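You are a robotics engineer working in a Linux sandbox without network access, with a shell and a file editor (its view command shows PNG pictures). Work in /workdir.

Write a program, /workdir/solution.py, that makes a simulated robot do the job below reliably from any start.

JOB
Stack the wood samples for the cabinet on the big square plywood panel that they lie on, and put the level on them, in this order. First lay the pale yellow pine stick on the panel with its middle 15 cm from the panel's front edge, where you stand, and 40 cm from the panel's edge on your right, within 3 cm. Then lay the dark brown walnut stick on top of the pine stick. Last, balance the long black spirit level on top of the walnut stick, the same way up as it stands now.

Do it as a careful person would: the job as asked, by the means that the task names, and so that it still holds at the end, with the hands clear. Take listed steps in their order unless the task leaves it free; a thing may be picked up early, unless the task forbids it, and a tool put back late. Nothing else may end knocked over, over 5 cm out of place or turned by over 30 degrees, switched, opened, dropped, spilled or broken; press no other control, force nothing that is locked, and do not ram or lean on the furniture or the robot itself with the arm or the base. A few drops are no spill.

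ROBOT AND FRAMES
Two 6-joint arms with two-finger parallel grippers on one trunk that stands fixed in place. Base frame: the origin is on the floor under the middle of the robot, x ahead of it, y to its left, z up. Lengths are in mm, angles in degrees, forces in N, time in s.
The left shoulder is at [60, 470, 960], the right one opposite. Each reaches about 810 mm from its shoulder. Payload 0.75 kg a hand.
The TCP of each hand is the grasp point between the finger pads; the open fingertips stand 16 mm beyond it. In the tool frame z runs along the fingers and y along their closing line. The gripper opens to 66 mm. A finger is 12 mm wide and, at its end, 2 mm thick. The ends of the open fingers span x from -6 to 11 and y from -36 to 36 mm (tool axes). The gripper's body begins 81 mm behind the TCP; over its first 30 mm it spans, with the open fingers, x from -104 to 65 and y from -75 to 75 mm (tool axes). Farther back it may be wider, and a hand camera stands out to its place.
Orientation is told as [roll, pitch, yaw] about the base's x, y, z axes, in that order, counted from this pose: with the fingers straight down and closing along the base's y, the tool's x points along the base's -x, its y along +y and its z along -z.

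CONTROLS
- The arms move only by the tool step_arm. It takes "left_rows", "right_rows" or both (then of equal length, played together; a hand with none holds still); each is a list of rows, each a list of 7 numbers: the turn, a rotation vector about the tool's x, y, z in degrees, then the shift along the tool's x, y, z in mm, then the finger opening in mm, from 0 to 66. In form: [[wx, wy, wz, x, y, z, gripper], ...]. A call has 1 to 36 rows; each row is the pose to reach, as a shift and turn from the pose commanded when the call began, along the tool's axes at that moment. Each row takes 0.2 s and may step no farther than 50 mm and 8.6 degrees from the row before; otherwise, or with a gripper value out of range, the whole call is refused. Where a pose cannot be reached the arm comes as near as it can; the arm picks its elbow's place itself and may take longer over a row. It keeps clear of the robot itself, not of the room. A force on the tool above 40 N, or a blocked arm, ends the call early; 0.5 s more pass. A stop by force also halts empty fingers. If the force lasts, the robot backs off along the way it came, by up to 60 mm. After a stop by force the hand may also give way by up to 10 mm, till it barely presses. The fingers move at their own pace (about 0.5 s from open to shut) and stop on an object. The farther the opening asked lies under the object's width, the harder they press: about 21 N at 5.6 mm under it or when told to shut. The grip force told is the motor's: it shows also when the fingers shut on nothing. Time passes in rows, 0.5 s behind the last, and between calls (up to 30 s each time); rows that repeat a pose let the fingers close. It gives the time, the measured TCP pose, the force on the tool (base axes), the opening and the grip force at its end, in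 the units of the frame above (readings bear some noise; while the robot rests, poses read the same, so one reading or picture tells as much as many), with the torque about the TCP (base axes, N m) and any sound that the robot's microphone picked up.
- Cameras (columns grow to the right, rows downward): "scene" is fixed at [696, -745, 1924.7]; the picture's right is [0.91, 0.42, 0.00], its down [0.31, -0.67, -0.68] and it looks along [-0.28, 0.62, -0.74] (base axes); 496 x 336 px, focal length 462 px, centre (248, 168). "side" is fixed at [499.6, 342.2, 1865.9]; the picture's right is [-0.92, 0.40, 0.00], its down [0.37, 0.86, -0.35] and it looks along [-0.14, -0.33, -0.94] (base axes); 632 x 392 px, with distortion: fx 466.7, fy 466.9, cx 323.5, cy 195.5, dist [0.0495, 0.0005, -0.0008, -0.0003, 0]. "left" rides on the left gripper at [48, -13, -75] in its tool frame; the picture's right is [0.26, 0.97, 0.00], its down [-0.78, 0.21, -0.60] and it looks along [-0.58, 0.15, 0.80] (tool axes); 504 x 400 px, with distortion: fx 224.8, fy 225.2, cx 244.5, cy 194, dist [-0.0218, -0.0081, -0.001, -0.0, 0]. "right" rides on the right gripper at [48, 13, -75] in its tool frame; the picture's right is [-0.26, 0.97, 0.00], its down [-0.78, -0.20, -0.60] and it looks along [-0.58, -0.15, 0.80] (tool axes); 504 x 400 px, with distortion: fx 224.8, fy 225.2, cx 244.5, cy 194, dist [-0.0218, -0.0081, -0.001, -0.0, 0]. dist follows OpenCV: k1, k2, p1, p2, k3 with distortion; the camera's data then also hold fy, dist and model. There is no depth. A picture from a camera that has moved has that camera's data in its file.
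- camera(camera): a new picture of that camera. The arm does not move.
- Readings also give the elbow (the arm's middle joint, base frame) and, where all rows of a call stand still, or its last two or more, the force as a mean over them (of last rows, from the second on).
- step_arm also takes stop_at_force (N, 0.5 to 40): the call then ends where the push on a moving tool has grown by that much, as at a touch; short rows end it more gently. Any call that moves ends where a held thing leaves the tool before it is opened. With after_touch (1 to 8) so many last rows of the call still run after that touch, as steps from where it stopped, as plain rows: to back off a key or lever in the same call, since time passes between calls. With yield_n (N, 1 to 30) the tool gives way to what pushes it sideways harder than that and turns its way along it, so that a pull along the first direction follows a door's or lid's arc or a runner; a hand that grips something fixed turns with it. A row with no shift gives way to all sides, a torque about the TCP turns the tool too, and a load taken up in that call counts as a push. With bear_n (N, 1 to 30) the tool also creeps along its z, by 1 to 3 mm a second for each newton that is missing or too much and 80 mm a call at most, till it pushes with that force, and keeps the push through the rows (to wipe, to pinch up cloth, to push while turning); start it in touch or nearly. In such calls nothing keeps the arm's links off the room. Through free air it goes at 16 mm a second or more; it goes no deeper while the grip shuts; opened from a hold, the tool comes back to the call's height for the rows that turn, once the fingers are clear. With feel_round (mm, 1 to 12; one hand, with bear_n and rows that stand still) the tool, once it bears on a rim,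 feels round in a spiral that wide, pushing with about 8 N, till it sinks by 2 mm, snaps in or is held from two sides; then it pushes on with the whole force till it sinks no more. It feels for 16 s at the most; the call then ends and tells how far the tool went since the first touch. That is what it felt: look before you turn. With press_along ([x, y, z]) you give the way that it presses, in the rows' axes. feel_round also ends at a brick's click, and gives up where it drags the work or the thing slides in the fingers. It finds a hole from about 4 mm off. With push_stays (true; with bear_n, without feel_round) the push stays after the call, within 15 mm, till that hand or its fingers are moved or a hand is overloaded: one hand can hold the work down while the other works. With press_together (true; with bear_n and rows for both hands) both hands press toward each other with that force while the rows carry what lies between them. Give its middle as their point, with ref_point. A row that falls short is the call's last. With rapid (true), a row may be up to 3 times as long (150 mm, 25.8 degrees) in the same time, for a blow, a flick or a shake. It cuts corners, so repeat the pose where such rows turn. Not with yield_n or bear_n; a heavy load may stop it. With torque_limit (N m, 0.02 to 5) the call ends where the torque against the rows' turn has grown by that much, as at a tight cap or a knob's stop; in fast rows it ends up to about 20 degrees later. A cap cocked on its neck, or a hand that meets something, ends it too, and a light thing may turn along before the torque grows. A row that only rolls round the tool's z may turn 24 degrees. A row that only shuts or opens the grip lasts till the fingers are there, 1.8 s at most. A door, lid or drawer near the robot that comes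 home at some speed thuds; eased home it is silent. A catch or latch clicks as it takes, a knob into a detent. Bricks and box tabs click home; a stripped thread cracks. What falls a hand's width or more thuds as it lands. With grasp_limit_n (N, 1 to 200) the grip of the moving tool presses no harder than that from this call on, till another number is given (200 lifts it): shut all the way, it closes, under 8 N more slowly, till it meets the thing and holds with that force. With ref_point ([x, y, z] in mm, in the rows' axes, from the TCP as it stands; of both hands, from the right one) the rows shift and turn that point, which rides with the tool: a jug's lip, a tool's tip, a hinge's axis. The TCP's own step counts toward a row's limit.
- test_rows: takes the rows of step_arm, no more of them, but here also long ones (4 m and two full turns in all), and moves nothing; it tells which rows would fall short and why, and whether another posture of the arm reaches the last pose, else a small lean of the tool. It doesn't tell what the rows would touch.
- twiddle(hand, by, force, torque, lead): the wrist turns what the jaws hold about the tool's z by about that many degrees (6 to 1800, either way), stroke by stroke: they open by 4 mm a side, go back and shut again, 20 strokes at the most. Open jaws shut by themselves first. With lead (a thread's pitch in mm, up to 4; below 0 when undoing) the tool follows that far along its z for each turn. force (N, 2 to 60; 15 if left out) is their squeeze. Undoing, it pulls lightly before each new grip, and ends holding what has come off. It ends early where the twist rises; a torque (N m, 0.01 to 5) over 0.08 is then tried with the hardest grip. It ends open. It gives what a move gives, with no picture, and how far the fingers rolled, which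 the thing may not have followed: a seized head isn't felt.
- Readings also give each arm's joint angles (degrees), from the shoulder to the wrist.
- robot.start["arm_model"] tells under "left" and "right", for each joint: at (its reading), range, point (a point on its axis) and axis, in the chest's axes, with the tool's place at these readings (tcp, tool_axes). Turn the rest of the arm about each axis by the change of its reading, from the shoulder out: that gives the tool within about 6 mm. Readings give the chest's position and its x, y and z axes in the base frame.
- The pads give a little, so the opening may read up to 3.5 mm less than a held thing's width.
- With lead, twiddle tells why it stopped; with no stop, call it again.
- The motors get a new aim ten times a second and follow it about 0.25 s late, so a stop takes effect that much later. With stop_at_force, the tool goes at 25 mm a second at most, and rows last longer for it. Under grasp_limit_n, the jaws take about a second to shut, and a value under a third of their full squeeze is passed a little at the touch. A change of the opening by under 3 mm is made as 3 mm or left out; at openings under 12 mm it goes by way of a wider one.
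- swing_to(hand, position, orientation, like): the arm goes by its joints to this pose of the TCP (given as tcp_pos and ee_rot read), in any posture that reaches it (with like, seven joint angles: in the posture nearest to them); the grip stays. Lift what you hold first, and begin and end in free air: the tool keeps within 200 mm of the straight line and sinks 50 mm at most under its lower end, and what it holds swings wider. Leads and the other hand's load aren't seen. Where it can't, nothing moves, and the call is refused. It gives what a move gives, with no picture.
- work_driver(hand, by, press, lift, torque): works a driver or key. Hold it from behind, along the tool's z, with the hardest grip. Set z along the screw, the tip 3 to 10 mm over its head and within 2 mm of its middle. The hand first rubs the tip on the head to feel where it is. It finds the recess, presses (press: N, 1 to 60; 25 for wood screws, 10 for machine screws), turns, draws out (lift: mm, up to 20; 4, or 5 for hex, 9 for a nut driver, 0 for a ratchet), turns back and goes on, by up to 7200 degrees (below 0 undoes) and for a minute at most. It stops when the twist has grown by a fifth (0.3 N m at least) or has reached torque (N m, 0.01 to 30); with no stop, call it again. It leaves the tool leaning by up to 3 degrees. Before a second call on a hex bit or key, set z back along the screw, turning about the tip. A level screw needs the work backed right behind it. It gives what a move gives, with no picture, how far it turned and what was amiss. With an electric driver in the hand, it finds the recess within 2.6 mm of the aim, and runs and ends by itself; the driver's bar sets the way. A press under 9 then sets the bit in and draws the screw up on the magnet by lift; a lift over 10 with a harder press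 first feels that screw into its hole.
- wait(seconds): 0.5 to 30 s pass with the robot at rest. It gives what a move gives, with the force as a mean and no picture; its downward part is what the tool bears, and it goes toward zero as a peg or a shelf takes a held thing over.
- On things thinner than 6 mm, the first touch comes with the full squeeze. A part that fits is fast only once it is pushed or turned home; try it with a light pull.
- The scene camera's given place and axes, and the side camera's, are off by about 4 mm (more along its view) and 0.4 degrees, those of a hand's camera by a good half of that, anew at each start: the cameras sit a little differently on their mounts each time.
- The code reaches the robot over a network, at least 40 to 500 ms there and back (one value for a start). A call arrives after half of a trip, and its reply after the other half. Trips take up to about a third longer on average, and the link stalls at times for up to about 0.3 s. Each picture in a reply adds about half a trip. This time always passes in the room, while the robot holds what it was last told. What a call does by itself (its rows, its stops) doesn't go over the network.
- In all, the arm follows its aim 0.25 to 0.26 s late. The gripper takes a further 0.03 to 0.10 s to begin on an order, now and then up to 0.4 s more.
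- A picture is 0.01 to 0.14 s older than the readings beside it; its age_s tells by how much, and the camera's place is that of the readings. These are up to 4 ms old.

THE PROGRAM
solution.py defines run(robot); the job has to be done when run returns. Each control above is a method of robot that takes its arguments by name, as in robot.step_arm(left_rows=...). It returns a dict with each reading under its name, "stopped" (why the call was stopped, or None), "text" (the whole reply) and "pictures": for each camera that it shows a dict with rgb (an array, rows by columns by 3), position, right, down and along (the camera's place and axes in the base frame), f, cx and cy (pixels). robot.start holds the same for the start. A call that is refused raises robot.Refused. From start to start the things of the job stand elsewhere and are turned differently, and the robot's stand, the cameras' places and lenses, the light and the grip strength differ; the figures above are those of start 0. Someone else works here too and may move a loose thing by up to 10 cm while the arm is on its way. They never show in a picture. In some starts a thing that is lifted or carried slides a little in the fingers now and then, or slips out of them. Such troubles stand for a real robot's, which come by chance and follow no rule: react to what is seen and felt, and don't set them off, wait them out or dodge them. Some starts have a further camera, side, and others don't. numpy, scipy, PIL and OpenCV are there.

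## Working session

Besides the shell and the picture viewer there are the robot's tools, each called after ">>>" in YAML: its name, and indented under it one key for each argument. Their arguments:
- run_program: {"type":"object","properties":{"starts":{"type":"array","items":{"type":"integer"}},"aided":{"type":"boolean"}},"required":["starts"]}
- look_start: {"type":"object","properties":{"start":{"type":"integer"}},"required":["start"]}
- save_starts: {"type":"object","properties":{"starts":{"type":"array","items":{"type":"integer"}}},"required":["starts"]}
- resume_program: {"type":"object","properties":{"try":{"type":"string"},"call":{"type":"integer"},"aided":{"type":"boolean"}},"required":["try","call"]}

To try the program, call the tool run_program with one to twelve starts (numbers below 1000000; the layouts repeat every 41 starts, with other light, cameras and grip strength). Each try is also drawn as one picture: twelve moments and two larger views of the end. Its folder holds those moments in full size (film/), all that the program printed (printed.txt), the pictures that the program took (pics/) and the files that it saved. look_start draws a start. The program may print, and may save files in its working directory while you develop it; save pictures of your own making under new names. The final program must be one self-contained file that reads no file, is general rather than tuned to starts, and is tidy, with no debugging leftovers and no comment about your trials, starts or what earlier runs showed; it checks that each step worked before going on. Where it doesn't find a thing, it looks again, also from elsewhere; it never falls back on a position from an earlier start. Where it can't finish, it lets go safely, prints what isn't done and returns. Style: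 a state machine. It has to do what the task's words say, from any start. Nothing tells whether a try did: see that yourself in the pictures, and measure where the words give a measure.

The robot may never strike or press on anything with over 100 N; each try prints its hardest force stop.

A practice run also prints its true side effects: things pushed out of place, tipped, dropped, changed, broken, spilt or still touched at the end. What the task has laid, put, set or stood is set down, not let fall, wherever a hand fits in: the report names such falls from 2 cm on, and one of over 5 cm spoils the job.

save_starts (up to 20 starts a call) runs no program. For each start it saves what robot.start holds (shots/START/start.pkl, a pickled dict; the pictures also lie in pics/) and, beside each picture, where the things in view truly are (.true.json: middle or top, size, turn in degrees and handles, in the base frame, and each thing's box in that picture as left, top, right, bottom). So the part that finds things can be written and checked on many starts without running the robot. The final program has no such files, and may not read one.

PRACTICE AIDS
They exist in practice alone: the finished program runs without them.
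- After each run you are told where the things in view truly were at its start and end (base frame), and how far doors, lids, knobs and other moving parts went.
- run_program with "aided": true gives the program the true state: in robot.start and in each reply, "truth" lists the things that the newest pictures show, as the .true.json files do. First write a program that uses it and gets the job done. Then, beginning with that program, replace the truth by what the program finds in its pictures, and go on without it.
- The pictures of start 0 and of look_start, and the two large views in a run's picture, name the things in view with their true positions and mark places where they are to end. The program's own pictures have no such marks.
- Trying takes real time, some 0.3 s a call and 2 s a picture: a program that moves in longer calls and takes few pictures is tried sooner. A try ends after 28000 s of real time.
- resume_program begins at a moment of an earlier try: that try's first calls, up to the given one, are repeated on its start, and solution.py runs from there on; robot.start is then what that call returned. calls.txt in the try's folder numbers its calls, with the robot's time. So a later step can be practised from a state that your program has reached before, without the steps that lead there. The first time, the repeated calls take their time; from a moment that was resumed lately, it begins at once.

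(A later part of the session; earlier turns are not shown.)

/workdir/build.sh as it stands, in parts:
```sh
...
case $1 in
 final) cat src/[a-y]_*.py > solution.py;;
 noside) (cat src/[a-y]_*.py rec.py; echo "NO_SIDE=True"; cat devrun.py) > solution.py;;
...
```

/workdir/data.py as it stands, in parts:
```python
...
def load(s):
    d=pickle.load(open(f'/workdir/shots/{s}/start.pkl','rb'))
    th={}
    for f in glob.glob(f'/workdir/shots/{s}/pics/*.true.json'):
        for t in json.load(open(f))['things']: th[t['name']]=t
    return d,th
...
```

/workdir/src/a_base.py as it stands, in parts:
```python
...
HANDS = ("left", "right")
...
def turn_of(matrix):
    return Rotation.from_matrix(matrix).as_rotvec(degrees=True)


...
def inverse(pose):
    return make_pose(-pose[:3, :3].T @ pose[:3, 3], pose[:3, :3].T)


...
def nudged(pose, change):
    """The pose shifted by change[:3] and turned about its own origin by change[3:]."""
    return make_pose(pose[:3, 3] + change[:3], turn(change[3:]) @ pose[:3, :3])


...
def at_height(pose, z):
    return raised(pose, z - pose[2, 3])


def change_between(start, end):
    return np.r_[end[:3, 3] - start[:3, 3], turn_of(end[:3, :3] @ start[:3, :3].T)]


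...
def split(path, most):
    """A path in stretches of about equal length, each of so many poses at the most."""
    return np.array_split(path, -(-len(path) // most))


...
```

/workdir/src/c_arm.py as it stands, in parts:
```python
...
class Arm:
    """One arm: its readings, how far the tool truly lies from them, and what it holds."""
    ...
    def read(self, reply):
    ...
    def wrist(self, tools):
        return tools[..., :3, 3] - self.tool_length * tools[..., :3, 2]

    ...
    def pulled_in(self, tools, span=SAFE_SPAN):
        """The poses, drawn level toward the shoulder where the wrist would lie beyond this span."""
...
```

```bash
cd /workdir && cut -c1-230 runs/014_start59/trace.txt | head -150
```

```text
cameras ['scene']
SURVEY 
   #1 t3 l n12 g66 [217.4, 598.8, 1146.6] [-1.2, 0.1, 0.0] F [-5.8, -6.3, -9.8] w 66.0 0.0   
   #2 t6 r n8 g66 [249.3, -363.5, 1140.6] [0.3, 0.1, 0.0] F [9.5, 6.6, 8.8] w 66.0 0.1   
   #3 t8 r n7 g66 [213.3, -599.6, 1149.2] [0.8, 0.2, 0.1] F [-5.9, 7.1, -9.5] w 66.0 0.0   
 SURVEY[0] 1.4s corner True goal [416.5 -35.5] l(527,-54,955|91.3) w(371,-93,947|119.4) p(517,253,955|0.6)  TRUTH p(509,258,955|0.0 t0.0) w(359,-87,947|-61.0 t0.0) l(517,-49,955|-89.0 t0.0)
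PLAN 
SEARCH 
   #5 t11 r n6 g66 [260.7, -452.7, 1223.1] [-0.3, -12.1, 25.1] F [-6.2, -0.9, -13.5] w 66.0 0.0   
 SURVEY[1] 0.5s corner True goal [410.3 -35.5] l(522,-53,955|91.1) w(365,-92,947|119.5) p(513,254,955|0.4)  TRUTH p(509,258,955|0.0 t0.0) w(359,-87,947|-61.0 t0.0) l(517,-49,955|-89.0 t0.0)
   #8 t15 r n6 g66 [217.4, -588.6, 1155.2] [2.3, 0.2, 3.5] F [1.1, 0.7, 7.8] w 66.0 0.2   
PLAN 
 PLAN 4.8s
    walnut R drag s-18 p0 r0 o62/62 (365,-91,119)->(325,-200,119) z0 c0.9
    pine L lift s0 p12 r0 o66/66 (512,254,0)->(290,50,-90) z87 c1.5
    pine R lift s0 p24 r0 o66/66 (290,50,89)->(410,-35,50) z42 c1.3
    walnut R lift s0 p24 r0 o62/62 (325,-200,119)->(410,-35,50) z87 c1.4
    level R lift s-36 p34 r0 o54/54 (522,-53,91)->(410,-35,50) z163 c2.0
APPROACH 
   #9 t22 r n10 g62 [299.1, -316.3, 1106.3] [2.4, -1.0, 70.4] F [-10.6, -4.9, -8.2] w 62.0 0.1   
   #10 t25 r n10 g62 [373.4, -92.6, 1028.0] [0.0, -2.0, 122.9] F [10.6, 12.1, 7.6] w 62.0 0.0   
 LOOK[2] 0.4s [] err [11.0 -4.0  2.7 -2.9 -2.1 -1.4] sd [1.8 1.8 0.4 0.3 0.5 0.2] l(523,-53,955|91.2) w(367,-93,947|119.8) p(513,255,955|0.4)  TRUTH p(509,258,955|0.0 t0.0) w(359,-87,947|-61.0 t0.0) l(517,-49,955|-89.0 t0.0)
   #13 t28 r n4 g62 [364.2, -102.7, 977.1] [1.5, -3.1, 121.9] F [15.6, 19.7, 3.9] w 62.0 0.0   
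   #14 t29 r n2 g62 [364.2, -105.0, 986.5] [0.3, -3.5, 121.2] F [15.7, 18.5, 4.7] w 62.0 0.0   
 LOOK[3] 0.3s [] err [11.7 -6.2  3.5 -2.7 -2.2 -1.0] sd [1.6 1.8 0.4 0.3 0.5 0.3] l(523,-53,955|91.2) w(367,-91,947|119.6) p(513,255,955|0.4)  TRUTH p(509,258,955|0.0 t0.0) w(359,-87,947|-61.0 t0.0) l(517,-49,955|-89.0 t0.0)
   #16 t31 r n2 g62 [364.9, -103.4, 992.2] [0.1, -3.9, 120.5] F [-8.5, -9.8, -8.1] w 62.0 0.1   
   #17 t32 r n2 g62 [362.9, -101.0, 992.7] [0.0, -3.8, 120.5] F [-7.8, -10.5, -4.0] w 62.0 0.0   
   #18 t34 r n2 g62 [363.6, -100.1, 988.4] [0.4, -3.7, 120.5] F [-14.6, -15.2, -6.5] w 62.0 0.1   
GRASP 
   #19 t35 r n4 g62 [365.4, -98.4, 970.6] [-0.1, -3.8, 120.5] F [3.4, 3.7, 6.5] w 62.0 0.1   
   #20 t37 r n5 g62 [365.2, -101.5, 954.3] [0.6, -3.1, 120.9] F [4.0, 2.7, 6.2] w 62.0 0.0   
   #21 t39 r n4 g0 [364.9, -101.8, 953.3] [0.7, -3.1, 120.9] F [-0.6, -2.1, 5.7] w 31.2 32.6   
DRAG [ 73.2 -90.7  -0.0   0.1  -0.0  -0.1]
   #22 t40 r n5 g0 [350.6, -133.3, 952.9] [0.6, -3.2, 121.0] F [12.7, 17.5, 10.9] w 31.2 33.3   
   #23 t42 r n6 g0 [336.9, -176.2, 953.1] [1.6, -3.3, 121.2] F [12.6, 14.6, 4.1] w 31.2 33.2   
   #24 t44 r n5 g0 [321.6, -210.3, 954.1] [1.7, -3.3, 120.5] F [13.9, 12.8, 0.3] w 31.2 33.2   
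SET_DOWN [ 0.9  1.1  0.8  1.1 -0.2 -0.5]
   #25 t46 r n3 g0 [322.1, -210.5, 952.8] [1.1, -3.4, 120.5] F [11.6, 11.5, 2.8] w 31.2 33.2   
   #26 t47 r n3 g0 [322.2, -210.5, 952.6] [0.7, -3.5, 120.5] F [9.7, 8.7, 6.9] w 31.2 32.7   
   #27 t48 r n3 g0 [322.3, -210.4, 952.7] [0.2, -3.6, 120.6] F [7.4, 7.5, 12.5] w 31.2 32.5   
RELEASE [ 0.5  0.3 -0.5 -0.4 -0.5 -0.4]
   #28 t50 r n4 g62 [321.8, -211.0, 950.5] [0.2, -3.6, 120.5] F [5.6, 6.2, 5.0] w 62.2 0.0   
   #29 t52 r n6 g62 [320.1, -212.4, 973.1] [1.7, -3.3, 120.6] F [-0.2, -1.1, -10.4] w 62.2 0.0   
   #30 t54 r n3 g62 [321.8, -211.0, 985.9] [0.4, -3.6, 120.4] F [0.2, 0.6, -8.3] w 62.2 0.0   
SURVEY 
   #31 t56 r n7 g62 [321.9, -211.5, 1064.3] [0.3, -3.7, 120.3] F [-1.6, -1.1, -9.4] w 62.2 0.0   
   #32 t58 r n9 g62 [262.6, -415.6, 1113.7] [2.8, -2.9, 57.2] F [10.8, 2.5, 6.9] w 62.2 0.1   
UPSET a move of the right arm was refused: row 1 steps farther than a row can; nothing moved
RECOVER 
   #33 t60 r n4 g62 [262.2, -415.7, 1113.4] [2.9, -2.9, 57.2] F [9.1, 3.3, 6.0] w 62.2 0.1   
SURVEY 
   #34 t63 r n9 g62 [201.3, -593.7, 1147.2] [3.4, 1.8, 0.8] F [-5.7, 5.6, -12.6] w 62.2 0.0   
 SURVEY[4] 0.2s corner True goal [410.2 -35.5] l(522,-53,955|91.1) w(324,-203,947|120.0) p(513,254,955|0.5)  TRUTH p(509,258,955|0.0 t0.0) w(317,-197,947|-61.0 t0.0) l(517,-49,955|-89.0 t0.0)
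PLAN 
 PLAN 1.5s
    pine L lift s0 p24 r0 o66/66 (512,254,0)->(410,-35,-70) z86 c2.2
    walnut R lift s0 p34 r0 o62/62 (324,-202,120)->(410,-35,110) z87 c1.5
    level R lift s-36 p34 r0 o42/54 (522,-53,91)->(410,-35,110) z118 c3.0
APPROACH 
   #36 t67 l n8 g66 [387.7, 400.7, 1106.3] [-0.1, -13.4, 0.3] F [-10.6, 3.4, -8.9] w 66.0 0.0   
   #37 t70 l n7 g66 [515.1, 254.0, 1048.6] [-0.4, -24.5, 0.6] F [3.7, -1.8, 7.9] w 66.0 0.0   
 LOOK[5] 0.4s [] err [ 6.9 -1.2  0.3 -0.9  0.5 -0.9] sd [1.6 1.1 0.4 0.6 0.6 0.4] l(522,-53,955|91.1) w(324,-203,947|120.0) p(512,254,955|0.4)  TRUTH p(509,258,955|0.0 t0.0) w(317,-197,947|-61.0 t0.0) l(517,-49,955|-89.0 t0.0)
   #40 t72 l n4 g66 [505.3, 254.2, 1000.7] [1.3, -24.3, 0.7] F [6.4, -3.4, 7.0] w 66.0 0.0   
   #41 t74 l n2 g66 [505.0, 254.3, 1000.4] [1.4, -24.2, 0.5] F [-1.7, 0.1, -1.2] w 66.0 0.1   
   #42 t75 l n2 g66 [505.0, 255.1, 1000.3] [1.6, -24.1, 0.5] F [2.3, -3.1, -0.1] w 66.0 0.0   
   #43 t76 l n2 g66 [505.2, 256.1, 1000.0] [1.0, -23.8, 1.1] F [7.5, -5.7, 0.0] w 66.0 0.0   
 LOOK[6] 0.3s [] err [ 6.3 -1.0  0.5 -1.1  0.7 -0.8] sd [1.7 1.3 0.3 0.4 0.3 0.4] l(522,-53,955|91.0) w(324,-203,947|120.0) p(513,255,955|0.4)  TRUTH p(509,258,955|0.0 t0.0) w(317,-197,947|-61.0 t0.0) l(517,-49,955|-89.0 t0.0)
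   #45 t78 l n2 g66 [506.2, 256.9, 1000.7] [1.6, -24.3, 0.5] F [5.1, -2.8, -5.4] w 66.0 0.1   
   #46 t79 l n2 g66 [506.0, 256.1, 1002.1] [1.5, -24.4, 0.5] F [1.2, 0.0, -8.2] w 66.0 0.0   
GRASP 
   #47 t81 l n4 g66 [507.8, 253.2, 990.0] [-0.1, -25.9, 1.2] F [11.3, -6.2, 5.2] w 66.0 0.0   
   #48 t83 l n7 g66 [507.3, 255.8, 974.6] [0.7, -25.8, 0.8] F [2.6, -2.8, 6.8] w 66.0 0.2   
   #49 t84 l n3 g66 [506.8, 256.0, 966.7] [1.4, -25.3, 0.3] F [0.9, -1.1, 9.5] w 66.0 0.1   
   #50 t86 l n4 g0 [506.7, 255.8, 964.7] [1.3, -25.0, 0.6] F [-2.4, 1.6, 4.2] w 38.2 33.5   
LIFT [-237.7  195.7    0.1    0.1    0.0   70.3]
   #51 t89 l n8 g0 [506.0, 255.0, 1026.7] [3.1, -22.0, 0.0] F [-1.2, 0.3, -11.3] w 38.2 33.5   
   #52 t90 l n3 g0 [506.9, 255.2, 1054.8] [1.1, -24.8, 0.8] F [-0.6, -0.4, -12.1] w 38.2 33.0   
 LOOK[7] 0.4s [] err [ 5.5 -1.1  1.5 -1.0  0.6 -0.8] sd [1.2 0.9 1.4 0.4 0.5 0.4] l(522,-54,955|91.2) w(324,-203,947|120.0) p(512,253,1046|0.3)  TRUTH p(509,256,1046|0.0 t0.0) w(317,-197,947|-61.0 t0.0) l(517,-49,955|-89.0 t0.0)
      off [-235.8  194.7   91.5   -0.0   -0.4   70.3] in hand [ 0.5  1.3 -0.5  0.3  0.0  0.2]
CARRY [-235.8  194.7   91.5   -0.0   -0.4   70.3]
   #55 t93 l n6 g0 [483.8, 199.2, 1060.5] [1.2, -25.4, -13.6] F [-7.8, 6.7, -10.3] w 38.2 33.2   
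 WATCH 0.2s off [-190.9  153.2   97.8    0.3   -1.2   55.9] in hand [ 0.5  1.3 -0.5  0.3  0.0  0.2]  TRUTH p(486,199,1052|-15.0 t1.0) w(317,-197,947|-61.0 t0.0) l(517,-49,955|-89.0 t0.0)
   #57 t96 l n7 g0 [464.2, 135.5, 1059.3] [1.4, -25.3, -28.4] F [-13.1, 13.9, -8.2] w 38.2 33.1   
 WATCH 0.2s off [-137.6  113.6   95.7    0.5   -1.2   41.1] in hand [ 0.5  1.3 -0.5  0.3  0.0  0.2]  TRUTH p(466,134,1050|-30.0 t1.0) w(317,-197,947|-61.0 t0.0) l(517,-49,955|-89.0 t0.0)
   #59 t99 l n7 g0 [445.1, 75.1, 1051.2] [1.9, -23.9, -43.4] F [-15.8, 17.9, -11.6] w 38.2 33.0   
 WATCH 0.1s off [-88.7  75.2  88.0   0.5  -0.1  26.4] in hand [ 0.5  1.3 -0.5  0.3  0.0  0.2]  TRUTH p(447,74,1043|-44.0 t0.0) w(317,-197,947|-61.0 t0.0) l(517,-49,955|-89.0 t0.0)
   #61 t102 l n7 g0 [421.8, 13.3, 1049.5] [1.1, -23.2, -57.8] F [-18.4, 22.7, -13.3] w 38.2 32.6   
 WATCH 0.2s off [-39.0  32.1  86.1  -0.2   0.2  11.7] in hand [ 0.5  1.3 -0.5  0.3  0.0  0.2]  TRUTH p(422,12,1042|-59.0 t1.0) w(317,-197,947|-61.0 t0.0) l(517,-49,955|-89.0 t0.0)
   #63 t104 l n6 g0 [400.9, -27.0, 1050.5] [1.4, -23.4, -69.6] F [-19.5, 27.9, -15.6] w 38.2 33.5   
 WATCH 0.2s off [-8.2 -1.2 87.1  0.2 -0.0 -0.0] in hand [ 0.5  1.3 -0.5  0.3  0.0  0.2]  TRUTH p(401,-28,1044|-71.0 t0.0) w(317,-197,947|-61.0 t0.0) l(517,-49,955|-89.0 t0.0)
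LINE_UP [-8.2 -1.2 87.1  0.2 -0.0 -0.0]
 LOOK[8] 0.4s [] err [ 7.0 -3.1  5.2 -1.0  1.5 -0.6] sd [1.2 1.4 0.6 0.3 0.3 0.3] l(522,-53,955|91.2) w(323,-203,947|120.8) p(408,-31,1046|-69.9)  TRUTH p(401,-28,1044|-71.0 t0.0) w(317,-197,947|-61.0 t0.0) l(517,-49,955|-89.0 t0.
      off [-5.4 -0.7 91.1 -0.8  0.3  0.1] in hand [ 0.2  1.4 -0.6  0.4  0.0  0.2]
   #67 t108 l n9 g0 [402.5, -35.1, 964.8] [1.8, -22.7, -69.9] F [14.2, -18.6, 3.4] w 38.2 32.9   
 LOOK[9] 0.5s [] err [ 6.2 -4.8  5.0 -1.1  1.5 -1.1] sd [1.4 1.8 1.3 0.4 0.5 0.3] l(522,-53,955|91.2) w(323,-202,947|120.9) p(409,-41,959|-70.4)  TRUTH p(403,-37,958|-71.0 t1.0) w(317,-197,947|-61.0 t0.0) l(517,-49,955|-89.0 t0.0)
      off [ 4.2 -3.3  4.5 -0.3  0.8 -0.4] in hand [-0.1  1.3 -0.5  0.3  0.1  0.2]
SET_DOWN [ 4.2 -3.3  4.5 -0.3  0.8 -0.4]
   #70 t111 l n3 g0 [402.7, -35.6, 962.0] [1.9, -22.8, -70.0] F [9.9, -14.0, 2.2] w 38.2 33.2   
   #71 t113 l n3 g0 [402.9, -35.9, 961.6] [2.0, -23.1, -70.1] F [15.9, -20.3, 8.2] w 38.2 33.1   
   #72 t114 l n3 g0 [403.1, -35.8, 961.6] [2.2, -23.6, -70.1] F [14.9, -19.5, 10.8] w 38.2 33.5   
RELEASE [ 4.7 -3.8  2.1 -0.0 -0.2 -0.5]
   #73 t117 l n4 g66 [402.3, -35.9, 961.7] [2.0, -23.5, -70.1] F [-4.1, 6.0, -2.6] w 66.0 0.1   
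   #74 t119 l n7 g66 [401.5, -34.2, 996.8] [2.2, -22.9, -70.4] F [-10.3, 15.0, -10.4] w 66.0 0.1   
   #75 t120 l n3 g66 [401.2, -36.1, 1009.0] [2.0, -23.7, -70.4] F [-13.6, 18.2, -9.5] w 66.0 0.1   
SURVEY 
   #76 t122 l n5 g66 [395.1, -28.6, 1048.8] [1.4, -22.6, -70.1] F [-4.6, 6.4, -10.1] w 66.0 0.0   
   #77 t124 l n3 g66 [394.6, -26.5, 1064.0] [2.0, -24.2, -70.3] F [14.1, -20.5, 7.1] w 66.0 0.1   
   #78 t126 l n10 g66 [298.3, 309.9, 1114.8] [1.0, -14.1, -32.2] F [9.7, -8.3, 7.6] w 66.0 0.0   
   #79 t129 l n9 g66 [209.7, 606.9, 1146.2] [0.2, -1.9, 1.3] F [-4.6, -6.1, -11.4] w 66.0 0.1   
 SURVEY[10] 0.4s corner True goal [410.2 -35.4] l(522,-53,955|91.1) w(324,-203,947|120.0) p(409,-43,955|-70.4)  TRUTH p(404,-38,955|-71.0 t0.0) w(317,-197,947|-61.0 t0.0) l(517,-49,955|-89.0 t0.0)
PLAN 
 PLAN 1.1s
    walnut R lift s0 p24 r0 o62/62 (324,-202,120)->(409,-42,109) z87 c1.5
    level R lift s-36 p34 r0 o42/54 (522,-53,91)->(409,-42,109) z118 c2.9
APPROACH 
   #81 t134 r n11 g62 [264.4, -375.3, 1107.8] [3.1, -14.5, 66.5] F [-1.1, -1.6, 4.8] w 62.2 0.1   
   #82 t137 r n11 g62 [313.3, -195.7, 1030.1] [0.6, -27.2, 120.9] F [2.9, 0.3, 6.2] w 62.2 0.1   
 LOOK[11] 0.3s [] err [ 7.2 -9.9 -1.7 -3.9 -1.3 -0.9] sd [0.8 1.0 0.6 0.3 0.3 0.2] l(522,-53,955|91.1) w(324,-203,947|120.0) p(410,-42,955|-69.8)  TRUTH p(404,-38,955|-71.0 t0.0) w(317,-197,947|-61.0 t0.0) l(517,-49,955|-89.0 t0.0
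   #85 t140 r n4 g62 [315.5, -191.7, 991.9] [-0.9, -28.3, 121.8] F [1.8, 1.9, 7.4] w 62.2 0.0   
 LOOK[12] 0.2s [] err [  6.6 -11.0  -2.3  -3.6  -1.0  -0.6] sd [0.8 1.3 0.4 0.3 0.3 0.2] l(522,-53,955|91.1) w(323,-202,947|119.7) p(412,-42,955|-69.8)  TRUTH p(404,-38,955|-71.0 t0.0) w(317,-197,947|-61.0 t0.0) l(517,-49,955|-89.
GRASP 
   #87 t142 r n3 g62 [317.2, -191.9, 970.7] [-0.7, -28.0, 120.5] F [2.8, 1.6, 6.4] w 62.2 0.1   
   #88 t143 r n4 g62 [317.7, -192.4, 960.9] [-1.2, -27.8, 120.8] F [3.9, 0.8, 7.4] w 62.2 0.1   
   #89 t145 r n4 g0 [317.2, -191.7, 960.2] [-1.1, -27.8, 120.7] F [2.4, -0.7, 9.0] w 31.2 33.8   
LIFT [-120.0  138.1  -46.0   -0.1   -0.0    9.4]
   #90 t147 r n8 g0 [317.5, -191.3, 1033.4] [1.3, -27.6, 119.6] F [-0.3, -0.5, -9.9] w 31.2 33.4   
   #91 t149 r n3 g0 [316.7, -192.1, 1052.3] [-0.8, -27.8, 120.6] F [-0.3, 0.2, -9.7] w 31.2 32.8   
 LOOK[13] 0.3s [] err [  8.6 -10.4  -1.8  -3.6  -0.9  -0.6] sd [1.0 1.2 0.8 0.3 0.3 0.3] l(522,-53,955|91.1) w(325,-200,1040|119.3) p(410,-42,955|-69.9)  TRUTH p(404,-38,955|-71.0 t0.0) w(319,-195,1039|-62.0 t0.0) l(517,-49,955|-8
      off [-118.8  134.1   47.3    0.0    0.4    9.2] in hand [-2.1  1.1 -0.3  0.0 -0.3  0.4]
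CARRY [-118.8  134.1   47.3    0.0    0.4    9.2]
   #94 t152 r n6 g0 [362.2, -106.5, 1061.9] [-2.4, -27.9, 116.2] F [-15.6, -13.5, -9.9] w 31.2 33.0   
 WATCH 0.1s off [-54.0  61.6  57.1  -1.7   0.2   4.1] in hand [-2.1  1.1 -0.3  0.0 -0.3  0.4]  TRUTH p(404,-38,955|-71.0 t0.0) w(364,-108,1049|-67.0 t2.0) l(517,-49,955|-89.0 t0.0)
   #96 t154 r n6 g0 [402.3, -33.5, 1045.0] [-0.1, -28.1, 111.2] F [-21.3, -20.2, -12.3] w 31.2 33.1   
 WATCH 0.1s off [ 0.7 -1.4 40.2  0.1  0.1  0.0] in hand [-2.1  1.1 -0.3  0.0 -0.3  0.4]  TRUTH p(404,-38,955|-71.0 t0.0) w(404,-33,1031|-72.0 t1.0) l(517,-49,955|-89.0 t0.0)
LINE_UP [ 0.7 -1.4 40.2  0.1  0.1  0.0]
 LOOK[14] 0.3s [] err [ 7.4 -9.2 -4.5 -3.1 -0.9 -2.1] sd [1.1 2.4 0.4 0.2 0.3 0.2] l(522,-53,955|91.2) w(409,-39,1031|108.9) p(409,-43,955|-70.0)  TRUTH p(404,-38,955|-71.0 t0.0) w(404,-33,1032|-72.0 t1.0) l(517,-49,955|-89.0 t0.0
      off [ 3.0 -1.7 37.5 -0.1 -0.4 -1.1] in hand [-2.5  1.0 -0.2 -0.0 -0.4  0.2]
   #100 t158 r n4 g0 [402.7, -34.1, 1018.2] [0.5, -27.5, 111.9] F [13.4, 13.7, 6.4] w 31.2 33.0   
 LOOK[15] 0.5s [] err [ 7.0 -8.9 -4.8 -3.0 -1.0 -1.9] sd [1.0 2.0 0.3 0.2 0.2 0.2] l(522,-53,955|91.1) w(409,-41,1002|109.9) p(409,-43,955|-70.1)  TRUTH p(404,-38,955|-71.0 t0.0) w(403,-35,1003|-70.0 t0.0) l(517,-49,955|-89.0 t0.0
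      off [ 2.1 -0.7  8.7  0.7  0.3  0.0] in hand [-2.6  1.0 -0.2 -0.1 -0.4  0.2]
SET_DOWN [ 2.1 -0.7  8.7  0.7  0.3  0.0]
   #103 t160 r n3 g0 [402.2, -36.1, 1007.8] [1.1, -27.2, 111.6] F [17.8, 16.6, 5.3] w 31.2 33.1   
   #104 t162 r n3 g0 [402.6, -35.8, 1007.0] [0.8, -27.5, 111.7] F [20.3, 18.0, 9.5] w 31.2 32.7   
RELEASE [ 0.6 -1.1 -1.0  1.0  0.1  0.0]
   #105 t164 r n4 g62 [402.6, -35.8, 1007.4] [0.9, -27.7, 111.6] F [9.8, 9.7, 2.3] w 62.2 0.0   
   #106 t166 r n6 g62 [400.7, -37.2, 1048.3] [0.3, -28.2, 112.1] F [-18.2, -16.4, -10.5] w 62.2 0.0   
SURVEY 
   #107 t167 r n3 g62 [400.9, -38.3, 1079.7] [-0.2, -28.2, 112.2] F [-22.9, -21.0, -13.9] w 62.2 0.1   
   #108 t170 r n10 g62 [305.0, -328.4, 1119.1] [3.1, -13.5, 53.8] F [12.4, 6.3, 7.6] w 62.2 0.0   
   #109 t172 r n9 g62 [204.4, -590.6, 1154.9] [3.9, 0.3, 1.1] F [-5.0, 7.1, -12.3] w 62.2 0.1   
```

```bash
cd /workdir && cut -c1-260 runs/014_start59/trace.txt | sed -n 150,215p; echo; grep -n "stopped\|UPSET" runs/014_start59/trace.txt runs/014_start62/trace.txt | cut -c1-330
```

```text
   #109 t172 r n9 g62 [204.4, -590.6, 1154.9] [3.9, 0.3, 1.1] F [-5.0, 7.1, -12.3] w 62.2 0.1   
 SURVEY[16] 0.3s corner True goal [410.2 -35.4] l(522,-53,955|91.1) w(410,-41,993|110.3) p(409,-43,955|-70.4)  TRUTH p(404,-38,955|-71.0 t0.0) w(403,-37,993|-70.0 t0.0) l(517,-49,955|-89.0 t0.0)
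PLAN 
 PLAN 1.0s
    level R lift s-36 p34 r0 o54/54 (522,-53,91)->(409,-40,110) z118 c2.4
APPROACH 
   #111 t177 r n10 g54 [377.5, -308.6, 1114.8] [3.3, -19.9, 51.7] F [-12.3, -5.1, -9.1] w 54.2 0.2   
   #112 t180 r n10 g54 [519.5, -77.5, 1049.6] [0.3, -36.7, 93.1] F [-3.5, -2.0, 2.7] w 54.2 0.0   
 LOOK[17] 0.5s [] err [ 5.4 -2.2 -5.7 -2.8 -0.4 -2.1] sd [0.8 1.6 0.9 0.3 0.3 0.2] l(523,-53,955|91.3) w(410,-41,993|110.5) p(409,-44,955|-70.2)  TRUTH p(404,-38,955|-71.0 t0.0) w(403,-37,993|-70.0 t0.0) l(517,-49,955|-89.0 t0.0)
   #115 t183 r n4 g54 [518.2, -85.2, 986.2] [3.0, -36.0, 92.0] F [29.8, 17.8, 4.6] w 54.2 0.1   
   #116 t184 r n4 g54 [517.7, -87.2, 1008.6] [0.7, -36.9, 92.9] F [18.8, 10.1, 0.1] w 54.2 0.0   
 LOOK[18] 0.2s [] err [ 5.0 -2.7 -6.0 -3.0 -0.2 -1.8] sd [1.2 1.9 1.1 0.3 0.4 0.3] l(523,-53,955|90.8) w(410,-41,993|110.5) p(409,-43,955|-70.5)  TRUTH p(404,-38,955|-71.0 t0.0) w(403,-37,993|-70.0 t0.0) l(517,-49,955|-89.0 t0.0)
GRASP 
   #118 t186 r n4 g54 [519.6, -87.1, 986.0] [0.1, -37.0, 92.5] F [21.1, 11.6, 2.2] w 54.2 0.1   
   #119 t188 r n5 g54 [519.7, -86.8, 974.2] [-0.3, -37.2, 92.6] F [23.3, 12.0, 4.1] w 54.2 0.0   
   #120 t189 r n2 g54 [518.3, -85.7, 972.1] [0.1, -37.4, 92.3] F [22.4, 13.0, 3.9] w 54.2 0.2   
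   #121 t191 r n4 g0 [517.9, -85.9, 972.1] [0.1, -37.4, 92.4] F [-3.2, -2.5, -1.1] w 23.8 32.8   
LIFT [ -50.5 -101.5  -76.4   -0.0    0.0  -19.8]
   #122 t194 r n10 g0 [505.8, -94.2, 1073.1] [2.2, -36.1, 91.3] F [6.2, 3.0, -9.6] w 23.8 32.9   
   #123 t196 r n3 g0 [501.8, -96.1, 1096.4] [-0.3, -37.4, 92.7] F [-3.0, -1.7, -3.1] w 23.8 32.5 stopped in row 3 (right hand): the force on the tool passed its limit at 40 N (the readings are from after the stop); the commanded pose is now the measured one  
UPSET the right arm stopped: stopped in row 3 (right hand): the force on the tool passed its limit at 40 N (the readings are from after the stop); the commanded pose is now the measured one
RECOVER [-54.4 -82.8  47.9  -0.4   0.1 -19.7]
   #124 t199 r n12 g0 [517.2, -86.4, 999.3] [-0.4, -37.2, 93.4] F [5.2, 3.8, 3.0] w 23.8 32.7   
LINE_UP [ 0.1  0.7 27.1 -0.4  0.2  0.3]
 LOOK[19] 0.5s [] err [ 4.5 -3.0 -6.8 -2.9 -0.1 -1.5] sd [1.0 1.6 1.3 0.3 0.4 0.3] l(520,-53,982|91.4) w(409,-41,993|110.1) p(410,-43,955|-70.4)  TRUTH p(404,-38,955|-71.0 t0.0) w(403,-37,993|-70.0 t0.0) l(515,-50,982|-89.0 t0.0)
      off [ 0.2  2.4 26.8 -0.4 -0.1  0.3] in hand [ 0.3 -1.1  0.5 -0.1 -0.0  0.2]
   #127 t201 r n3 g0 [518.7, -86.5, 986.5] [0.5, -36.9, 92.6] F [-6.2, -3.6, -1.5] w 23.8 32.8   
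 LOOK[20] 0.4s [] err [ 4.6 -3.2 -7.3 -2.9 -0.0 -1.5] sd [1.1 1.6 1.4 0.4 0.5 0.3] l(521,-54,969|91.0) w(409,-41,993|110.0) p(409,-43,955|-70.3)  TRUTH p(404,-38,955|-71.0 t0.0) w(403,-37,993|-70.0 t0.0) l(516,-50,969|-89.0 t1.0)
      off [-0.2  1.2 13.8  0.5  0.2 -0.1] in hand [ 0.4 -1.1  0.5 -0.1 -0.1  0.3]
SET_DOWN [-0.2  1.2 13.8  0.5  0.2 -0.1]
   #130 t204 r n3 g0 [519.9, -86.2, 982.0] [0.6, -36.8, 92.5] F [-2.0, -0.9, 0.3] w 23.8 33.2   
   #131 t206 r n3 g0 [520.8, -86.0, 979.7] [0.3, -36.9, 92.6] F [5.3, 2.2, 3.5] w 23.8 32.9   
   #132 t207 r n3 g0 [520.5, -86.1, 975.8] [0.4, -36.9, 92.6] F [5.5, 1.9, 2.2] w 23.8 33.0   
   #133 t208 r n3 g0 [521.0, -85.1, 972.3] [0.3, -37.2, 92.6] F [7.0, 3.3, 3.9] w 23.8 33.3   
   #134 t210 r n3 g0 [521.4, -84.8, 972.2] [0.2, -37.7, 92.5] F [17.7, 7.8, 11.6] w 23.8 33.2   
RELEASE [ 1.1 -2.3 -0.2  0.4 -0.7 -0.3]
   #135 t212 r n4 g54 [521.2, -84.7, 971.1] [0.3, -37.7, 92.5] F [2.7, 1.7, 4.2] w 53.8 0.0   
   #136 t214 r n7 g54 [520.5, -85.8, 1004.0] [0.9, -37.3, 92.0] F [-18.1, -9.9, -8.6] w 53.8 0.1   
   #137 t215 r n3 g54 [520.7, -84.6, 1013.4] [0.5, -37.5, 92.3] F [-6.3, -5.7, -3.5] w 53.8 0.1   
SURVEY 
   #138 t217 r n6 g54 [512.9, -89.4, 1065.0] [1.7, -37.0, 91.5] F [5.8, 3.4, -4.8] w 53.8 0.0   
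   #139 t218 r n3 g54 [508.9, -91.7, 1082.9] [0.4, -37.6, 92.4] F [31.8, 16.9, 11.5] w 53.8 0.1   
   #140 t221 r n9 g54 [359.7, -345.2, 1128.4] [2.3, -21.5, 46.6] F [13.6, 4.4, 6.3] w 53.8 0.0   
   #141 t224 r n9 g54 [209.6, -597.6, 1159.8] [3.4, -0.7, 1.4] F [-5.6, 6.7, -12.4] w 53.8 0.0   
 SURVEY[21] 0.2s corner True goal [410.2 -35.3] l(523,-52,955|91.3) w(410,-41,993|110.2) p(409,-43,955|-70.4)  TRUTH p(404,-38,955|-71.0 t0.0) w(403,-37,993|-70.0 t0.0) l(518,-48,955|-89.0 t0.0)
PLAN 
 PLAN 0.6s
    level R lift s-36 p34 r0 o54/54 (523,-52,91)->(409,-40,110) z118 c2.4
APPROACH 
   #143 t228 r n10 g54 [383.0, -314.2, 1117.0] [2.1, -20.4, 51.7] F [-11.4, -4.5, -8.4] w 53.8 0.0   
   #144 t230 r n10 g54 [522.3, -82.8, 1053.5] [-0.7, -36.9, 93.2] F [7.5, 4.1, 8.2] w 53.8 0.1   
 LOOK[22] 0.3s [] err [ 5.6 -1.9 -6.1 -2.8 -0.2 -2.0] sd [0.6 1.5 0.8 0.3 0.2 0.2] l(523,-52,955|91.4) w(410,-41,993|110.5) p(409,-44,955|-70.2)  TRUTH p(404,-38,955|-71.0 t0.0) w(403,-37,993|-70.0 t0.0) l(518,-48,955|-89.0 t0.0)
   #147 t233 r n4 g54 [520.2, -82.6, 985.4] [2.5, -35.7, 92.6] F [29.7, 17.3, 4.0] w 53.8 0.0   
   #148 t235 r n4 g54 [519.7, -85.8, 1012.6] [0.0, -36.9, 93.4] F [24.0, 14.2, 3.5] w 53.8 0.0   
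 LOOK[23] 0.3s [] err [ 5.0 -2.3 -6.1 -3.0 -0.0 -1.8] sd [1.2 1.9 1.1 0.3 0.4 0.3] l(524,-52,955|91.1) w(410,-41,993|110.5) p(409,-43,955|-70.5)  TRUTH p(404,-38,955|-71.0 t0.0) w(403,-37,993|-70.0 t0.0) l(518,-48,955|-89.0 t0.0)
GRASP 
   #150 t237 r n4 g54 [518.4, -86.1, 982.8] [0.5, -37.3, 92.5] F [28.1, 16.2, 3.6] w 53.8 0.1   
   #151 t239 r n4 g54 [520.3, -86.5, 977.6] [-0.5, -37.2, 93.2] F [22.7, 11.6, 3.9] w 53.8 0.0   
   #152 t240 r n2 g54 [520.8, -86.1, 974.2] [-0.9, -37.2, 93.3] F [18.8, 10.5, 2.8] w 53.8 0.2   
   #153 t241 r n2 g54 [519.6, -85.9, 972.9] [-0.6, -37.1, 93.2] F [7.3, 3.7, 0.5] w 53.8 0.1   
   #154 t243 r n4 g0 [518.9, -86.0, 972.9] [-0.2, -37.0, 92.7] F [13.3, 5.8, 4.1] w 23.8 33.5   
LIFT [ -49.9 -102.7  -76.4   -0.1    0.0  -19.7]
   #155 t246 r n10 g0 [506.0, -94.3, 1070.6] [1.9, -35.6, 91.4] F [16.4, 9.3, -4.7] w 23.8 33.3   
   #156 t248 r n3 g0 [500.8, -96.1, 1096.3] [-0.3, -36.8, 92.9] F [-8.4, -3.6, -5.6] w 23.8 33.1 stopped in row 3 (right hand): the force on the tool passed its limit at 40 N (the readings are from after the stop); the commanded pose is now the measured one  
UPSET the right arm stopped: stopped in row 3 (right hand): the force on the tool passed its limit at 40 N (the readings are from after the stop); the commanded pose is now the measured one
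RECOVER [-53.0 -82.1  46.9  -0.1   0.2 -19.5]

runs/014_start59/trace.txt:48:UPSET a move of the right arm was refused: row 1 steps farther than a row can; nothing moved
runs/014_start59/trace.txt:169:   #123 t196 r n3 g0 [501.8, -96.1, 1096.4] [-0.3, -37.4, 92.7] F [-3.0, -1.7, -3.1] w 23.8 32.5 stopped in row 3 (right hand): the force on the tool passed its limit at 40 N (the readings are from after the stop); the commanded pose is now the measured one  
runs/014_start59/trace.txt:170:UPSET the right arm stopped: stopped in row 3 (right hand): the force on the tool passed its limit at 40 N (the readings are from after the stop); the commanded pose is now the measured one
runs/014_start59/trace.txt:213:   #156 t248 r n3 g0 [500.8, -96.1, 1096.3] [-0.3, -36.8, 92.9] F [-8.4, -3.6, -5.6] w 23.8 33.1 stopped in row 3 (right hand): the force on the tool passed its limit at 40 N (the readings are from after the stop); the commanded pose is now the measured one  
runs/014_start59/trace.txt:214:UPSET the right arm stopped: stopped in row 3 (right hand): the force on the tool passed its limit at 40 N (the readings are from after the stop); the commanded pose is now the measured one
runs/014_start59/trace.txt:260:   #191 t301 r n5 g0 [493.3, -96.9, 1096.2] [-0.9, -36.2, 95.0] F [-27.9, -15.5, -18.4] w 23.8 33.4 stopped in row 3 (right hand): the force on the tool passed its limit at 40 N (the readings are from after the stop); the commanded pose is now the measured one  
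runs/014_start59/trace.txt:261:UPSET the right arm stopped: stopped in row 3 (right hand): the force on the tool passed its limit at 40 N (the readings are from after the stop); the commanded pose is now the measured one
runs/014_start59/trace.txt:304:   #224 t352 r n3 g0 [501.4, -98.9, 1089.0] [0.2, -36.4, 93.7] F [-17.4, -8.9, -10.7] w 23.8 33.2 stopped in row 3 (right hand): the force on the tool passed its limit at 40 N (the readings are from after the stop); the commanded pose is now the measured one  
runs/014_start59/trace.txt:305:UPSET the right arm stopped: stopped in row 3 (right hand): the force on the tool passed its limit at 40 N (the readings are from after the stop); the commanded pose is now the measured one
runs/014_start62/trace.txt:128:   #97 t133 r n2 g0 [506.2, -96.8, 1084.9] [-0.8, -34.0, 90.9] F [-14.5, -8.7, -9.5] w 23.6 26.3 stopped in row 2 (right hand): the force on the tool passed its limit at 40 N (the readings are from after the stop); the commanded pose is now the measured one  
runs/014_start62/trace.txt:129:UPSET the right arm stopped: stopped in row 2 (right hand): the force on the tool passed its limit at 40 N (the readings are from after the stop); the commanded pose is now the measured one
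runs/014_start62/trace.txt:171:   #129 t181 r n10 g0 [513.0, -88.7, 1054.5] [0.0, -34.5, 91.3] F [9.1, 4.9, 5.3] w 0.0 19.5 stopped in row 8 (right hand): the held thing left the tool; the commanded pose is now the measured one  
runs/014_start62/trace.txt:172:UPSET the right arm stopped: stopped in row 8 (right hand): the held thing left the tool; the commanded pose is now the measured one
runs/014_start62/trace.txt:203:   #152 t218 r n5 g0 [495.0, -91.8, 1071.7] [0.1, -33.6, 94.4] F [-11.2, -7.1, -7.1] w 23.6 26.1 stopped in row 3 (right hand): the force on the tool passed its limit at 40 N (the readings are from after the stop); the commanded pose is now the measured one  
runs/014_start62/trace.txt:204:UPSET the right arm stopped: stopped in row 3 (right hand): the force on the tool passed its limit at 40 N (the readings are from after the stop); the commanded pose is now the measured one
runs/014_start62/trace.txt:245:   #183 t264 r n2 g0 [507.4, -95.6, 1076.7] [-0.2, -34.2, 91.4] F [11.1, 6.6, 5.6] w 23.6 25.5 stopped in row 2 (right hand): the force on the tool passed its limit at 40 N (the readings are from after the stop); the commanded pose is now the measured one  
runs/014_start62/trace.txt:246:UPSET the right arm stopped: stopped in row 2 (right hand): the force on the tool passed its limit at 40 N (the readings are from after the stop); the commanded pose is now the measured one
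runs/014_start62/trace.txt:288:   #215 t312 r n2 g0 [503.0, -96.5, 1085.3] [-0.2, -34.3, 91.7] F [14.0, 7.8, 6.1] w 23.6 25.8 stopped in row 2 (right hand): the force on the tool passed its limit at 40 N (the readings are from after the stop); the commanded pose is now the measured one  
runs/014_start62/trace.txt:289:UPSET the right arm stopped: stopped in row 2 (right hand): the force on the tool passed its limit at 40 N (the readings are from after the stop); the commanded pose is now the measured one
```

```bash
cd /workdir && cat > t25.py <<'EOF'
import sys,glob,pickle,numpy as np
exec(open('src/a_base.py').read()); exec(open('src/b_vision.py').read()); exec(open('src/c_arm.py').read())
np.set_printoptions(precision=1,suppress=True,linewidth=200)
R=[]
for pre in sys.argv[1].split(','):
  for d in sorted(glob.glob(f'runs/{pre}*')):
    try: log=pickle.load(open(d+'/log.pkl','rb'))
    except Exception as e: continue
    st=log[0][2]; arms={h:Arm(h,st) for h in HANDS}
    rows=[]
    for i,(n,k,r) in enumerate(log):
        if n!='step_arm': continue
        h='left' if 'left_rows' in k else 'right'; a=arms[h]; a.read(r)
        out=a.wrist(a.reading)-a.shoulder; span=np.linalg.norm(out)
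        F=np.array(r[h+'_ft_force']); rows.append((span,np.linalg.norm(F),F@out/span,bool(r['stopped'] and 'force' in r['stopped']),k[h+'_rows'][-1][6]==0,i))
    rows=np.array(rows); R.append(rows)
    big=rows[rows[:,0]>570]
    print(d,'maxspan %.0f'%rows[:,0].max(),'maxF %.0f'%rows[:,1].max(),'n>570',len(big),'stops',rows[rows[:,3]>0][:,[0,5]].tolist(), 'upper/fore %.0f %.0f'%(a.upper,a.fore))
R=np.vstack(R); pickle.dump(R,open('v/span.pkl','wb'))
for lo in range(480,610,5):
    m=(R[:,0]>=lo)&(R[:,0]<lo+5)
    if m.any(): print(lo,m.sum(),np.percentile(R[m,1],[50,90,99,100]))
EOF
python t25.py 010,011,012,013,014
```

```text
runs/010_start0 maxspan 596 maxF 34 n>570 14 stops [] upper/fore 306 300
runs/010_start1 maxspan 593 maxF 36 n>570 13 stops [] upper/fore 306 300
runs/010_start2 maxspan 594 maxF 36 n>570 9 stops [] upper/fore 306 300
runs/010_start3 maxspan 584 maxF 33 n>570 5 stops [] upper/fore 306 300
runs/010_start4 maxspan 590 maxF 38 n>570 4 stops [] upper/fore 306 300
runs/010_start5 maxspan 594 maxF 35 n>570 14 stops [] upper/fore 306 300
runs/011_start10 maxspan 592 maxF 33 n>570 10 stops [] upper/fore 306 300
runs/011_start11 maxspan 593 maxF 35 n>570 7 stops [] upper/fore 306 300
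runs/011_start12 maxspan 590 maxF 33 n>570 3 stops [] upper/fore 306 300
runs/011_start13 maxspan 594 maxF 35 n>570 11 stops [] upper/fore 306 300
runs/011_start14 maxspan 591 maxF 36 n>570 8 stops [] upper/fore 306 300
runs/011_start15 maxspan 597 maxF 35 n>570 12 stops [] upper/fore 306 300
runs/011_start16 maxspan 586 maxF 31 n>570 7 stops [] upper/fore 306 300
runs/011_start17 maxspan 597 maxF 33 n>570 8 stops [] upper/fore 306 300
runs/011_start6 maxspan 593 maxF 33 n>570 12 stops [] upper/fore 306 300
runs/011_start7 maxspan 581 maxF 34 n>570 5 stops [] upper/fore 306 300
runs/011_start8 maxspan 592 maxF 38 n>570 7 stops [] upper/fore 306 300
runs/011_start9 maxspan 594 maxF 33 n>570 8 stops [] upper/fore 306 300
runs/012_start18 maxspan 598 maxF 39 n>570 46 stops [] upper/fore 306 300
runs/012_start19 maxspan 573 maxF 33 n>570 2 stops [] upper/fore 306 300
runs/012_start20 maxspan 592 maxF 36 n>570 22 stops [] upper/fore 306 300
runs/012_start21 maxspan 589 maxF 35 n>570 1 stops [] upper/fore 306 300
runs/012_start22 maxspan 594 maxF 33 n>570 9 stops [] upper/fore 306 300
runs/012_start23 maxspan 593 maxF 33 n>570 18 stops [] upper/fore 306 300
runs/012_start24 maxspan 575 maxF 32 n>570 2 stops [] upper/fore 306 300
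runs/012_start25 maxspan 595 maxF 34 n>570 12 stops [] upper/fore 306 300
runs/012_start26 maxspan 575 maxF 31 n>570 2 stops [] upper/fore 306 300
runs/012_start27 maxspan 594 maxF 30 n>570 17 stops [] upper/fore 306 300
runs/012_start28 maxspan 575 maxF 32 n>570 7 stops [] upper/fore 306 300
runs/012_start29 maxspan 591 maxF 35 n>570 3 stops [] upper/fore 306 300
runs/013_start41 maxspan 594 maxF 34 n>570 12 stops [] upper/fore 306 300
runs/013_start42 maxspan 593 maxF 35 n>570 5 stops [] upper/fore 306 300
runs/013_start43 maxspan 588 maxF 36 n>570 14 stops [] upper/fore 306 300
runs/013_start44 maxspan 593 maxF 30 n>570 7 stops [] upper/fore 306 300
runs/013_start45 maxspan 580 maxF 33 n>570 4 stops [] upper/fore 306 300
runs/013_start46 maxspan 591 maxF 33 n>570 2 stops [] upper/fore 306 300
runs/013_start47 maxspan 590 maxF 35 n>570 3 stops [] upper/fore 306 300
runs/013_start48 maxspan 596 maxF 36 n>570 14 stops [] upper/fore 306 300
runs/013_start49 maxspan 583 maxF 31 n>570 2 stops [] upper/fore 306 300
runs/013_start50 maxspan 591 maxF 31 n>570 4 stops [] upper/fore 306 300
runs/013_start51 maxspan 592 maxF 32 n>570 6 stops [] upper/fore 306 300
runs/013_start52 maxspan 586 maxF 34 n>570 5 stops [] upper/fore 306 300
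runs/014_start53 maxspan 592 maxF 32 n>570 5 stops [] upper/fore 306 300
runs/014_start54 maxspan 596 maxF 34 n>570 16 stops [] upper/fore 306 300
runs/014_start55 maxspan 590 maxF 38 n>570 10 stops [] upper/fore 306 300
runs/014_start56 maxspan 596 maxF 34 n>570 22 stops [] upper/fore 306 300
runs/014_start57 maxspan 597 maxF 33 n>570 82 stops [] upper/fore 306 300
runs/014_start58 maxspan 596 maxF 34 n>570 7 stops [] upper/fore 306 300
runs/014_start59 maxspan 598 maxF 38 n>570 59 stops [[591.6620151542321, 123.0], [592.4645980400308, 156.0], [589.4351382510956, 191.0], [591.601004291468, 224.0]] upper/fore 306 300
runs/014_start60 maxspan 589 maxF 38 n>570 11 stops [] upper/fore 306 300
runs/014_start61 maxspan 591 maxF 33 n>570 16 stops [] upper/fore 306 300
runs/014_start62 maxspan 593 maxF 39 n>570 49 stops [[592.4154184668994, 97.0], [588.360034545152, 152.0], [591.7959817146318, 183.0], [592.4613341187282, 215.0]] upper/fore 306 300
runs/014_start63 maxspan 593 maxF 34 n>570 10 stops [] upper/fore 306 300
runs/014_start64 maxspan 592 maxF 37 n>570 16 stops [] upper/fore 306 300
480 124 [13.3 19.7 23.1 24.2]
485 120 [11.1 21.1 23.5 23.8]
490 97 [13.  21.  24.1 24.7]
495 200 [12.1 21.7 24.6 28.5]
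500 170 [11.8 21.9 24.8 26.4]
505 194 [15.5 22.  27.1 37.8]
510 207 [10.5 21.3 23.9 24.2]
515 343 [11.2 22.3 25.1 34. ]
520 308 [12.2 23.3 25.5 27.1]
525 310 [14.9 24.4 26.7 32.6]
530 326 [14.  24.3 27.4 33.4]
535 358 [13.7 25.2 28.6 32.6]
540 366 [16.2 26.3 29.2 32.5]
545 396 [15.4 28.  30.8 32.2]
550 447 [14.8 28.  30.9 32.3]
555 344 [19.6 29.  32.2 33.4]
560 354 [19.4 29.4 32.6 33.6]
565 264 [18.  31.  33.9 35.3]
570 168 [25.5 32.6 35.  36.5]
575 153 [25.2 33.3 35.6 36.4]
580 121 [27.7 33.2 36.4 37.7]
585 62 [25.5 35.1 38.4 38.7]
590 155 [18.4 35.1 38.3 39. ]
595 20 [28.3 32.6 33.9 34.1]
```

```bash
cd /workdir && ls runs/014_start59 && sed -n 118,128p runs/014_start59/calls.txt | cut -c1-250 && cat > exp3.py <<'EOF'

def run(robot):
    import pickle
    np.set_printoptions(precision=1, suppress=True, linewidth=220, floatmode='fixed')
    class A(Arm):
        def __init__(s):
            s.hand='right'; s.shoulder=np.array([60,-470,960.]); s.upper=306; s.fore=300; s.tool_length=TL; s.error=np.zeros(6); s.held=None; s.opening=0.0
    a=A(); a.read(robot.start)
    def span(p): return np.linalg.norm(a.wrist(p)-a.shoulder)
    def go(target,n,sp):
        ch=change_between(a.reading,target)
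        poses=[a.pulled_in(nudged(a.reading,ch*(i+1)/n),sp) for i in range(n)]
        steps=[inverse(a.reading)@p for p in poses+poses[-1:]]
        r=robot.step_arm(right_rows=[[float(v) for v in (*turn_of(s[:3,:3]),*s[:3,3],0)] for s in steps]); a.read(r); return r
    base=a.reading.copy(); print(base[:3,3],span(base))
    for sp in (592,580,568):
      for n in (2,4,8):
        res=[]
        for rep in range(3):
            go(a.pulled_in(at_height(base,1065),sp-18),6,sp)
            s0=span(a.reading)
            r=go(at_height(base,1100),n,sp)
            res.append('%s s%.0f>%.0f F%.0f'%('STOP' if r['stopped'] else 'ok',s0,span(a.reading),np.linalg.norm(r['right_ft_force'])))
        print(sp,n,res,a.width)
EOF
python - <<'EOF'
import pickle,numpy as np
exec(open('src/a_base.py').read()); exec(open('src/b_vision.py').read()); exec(open('src/c_arm.py').read())
st=pickle.load(open('runs/014_start59/log.pkl','rb'))[0][2]; a=Arm('right',st); print(a.shoulder,a.tool_length)
src=''.join(open(f'src/{f}').read() for f in ('a_base.py','b_vision.py','c_arm.py'))+f'TL={a.tool_length}\n'+open('exp3.py').read().replace('[60,-470,960.]',str(a.shoulder.tolist()))
open('solution.py','w').write(src)
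EOF
```

```text
calls.txt
film
film.png
log.pkl
pics
printed.txt
snaps.pkl
solution.py
trace.txt
118 186.4 s step_arm
119 188.2 s step_arm
120 189.4 s step_arm
121 191.2 s step_arm
122 194.0 s step_arm
123 195.5 s step_arm
124 198.7 s step_arm
125 199.0 s camera
126 199.4 s camera
127 201.4 s step_arm
128 201.7 s camera
[  60.2 -470.   960. ] 199.7188774252449
```

>>> resume_program:
  try: "014_start59"
  call: 122

```text
start 59: the program ran to its end; ended at 306 s after 54 calls; force stops 0; side effects: level is still touched; picture: runs/015_start59/film.png
truly, at the start (base frame, mm): pine offcut middle [509.0, 258.0, 955.0], turned -90.0 degrees; square plywood panel middle [1014.0, 339.0, 926.0], turned -89.0 degrees; walnut offcut middle [359.0, -87.0, 947.0], turned -61.0 degrees; spirit level middle [517.0, -49.0, 955.0], turned -89.0 degrees; tape measure middle [450.0, 330.0, 965.0], turned -90.0 degrees
truly, at the end (base frame, mm): pine offcut middle [404.0, -38.0, 955.0], turned -161.0 degrees; square plywood panel middle [1014.0, 339.0, 926.0], turned -89.0 degrees; walnut offcut middle [403.0, -37.0, 993.0], turned -70.0 degrees; spirit level middle [467.0, -80.0, 1078.0], turned -90.0 degrees; tape measure middle [450.0, 330.0, 965.0], turned -90.0 degrees
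[ 505.9  -94.0 1072.8] 591.5623810162962
592 2 ['ok s576>589 F32', 'ok s576>590 F37', 'ok s576>590 F16'] 23.8
592 4 ['ok s576>591 F29', 'ok s574>592 F26', 'ok s576>591 F22'] 23.8
592 8 ['ok s575>591 F10', 'ok s574>592 F13', 'ok s575>591 F14'] 23.8
580 2 ['ok s563>577 F17', 'ok s564>579 F19', 'ok s563>579 F24'] 23.8
580 4 ['ok s564>579 F13', 'ok s562>579 F13', 'ok s562>579 F18'] 23.8
580 8 ['ok s563>580 F18', 'ok s562>579 F19', 'ok s563>579 F27'] 23.8
568 2 ['ok s552>566 F18', 'ok s551>567 F23', 'ok s551>566 F16'] 23.8
568 4 ['ok s553>565 F9', 'ok s553>566 F13', 'ok s550>568 F20'] 23.8
568 8 ['ok s551>566 F14', 'ok s552>566 F11', 'ok s551>566 F16'] 23.8
```

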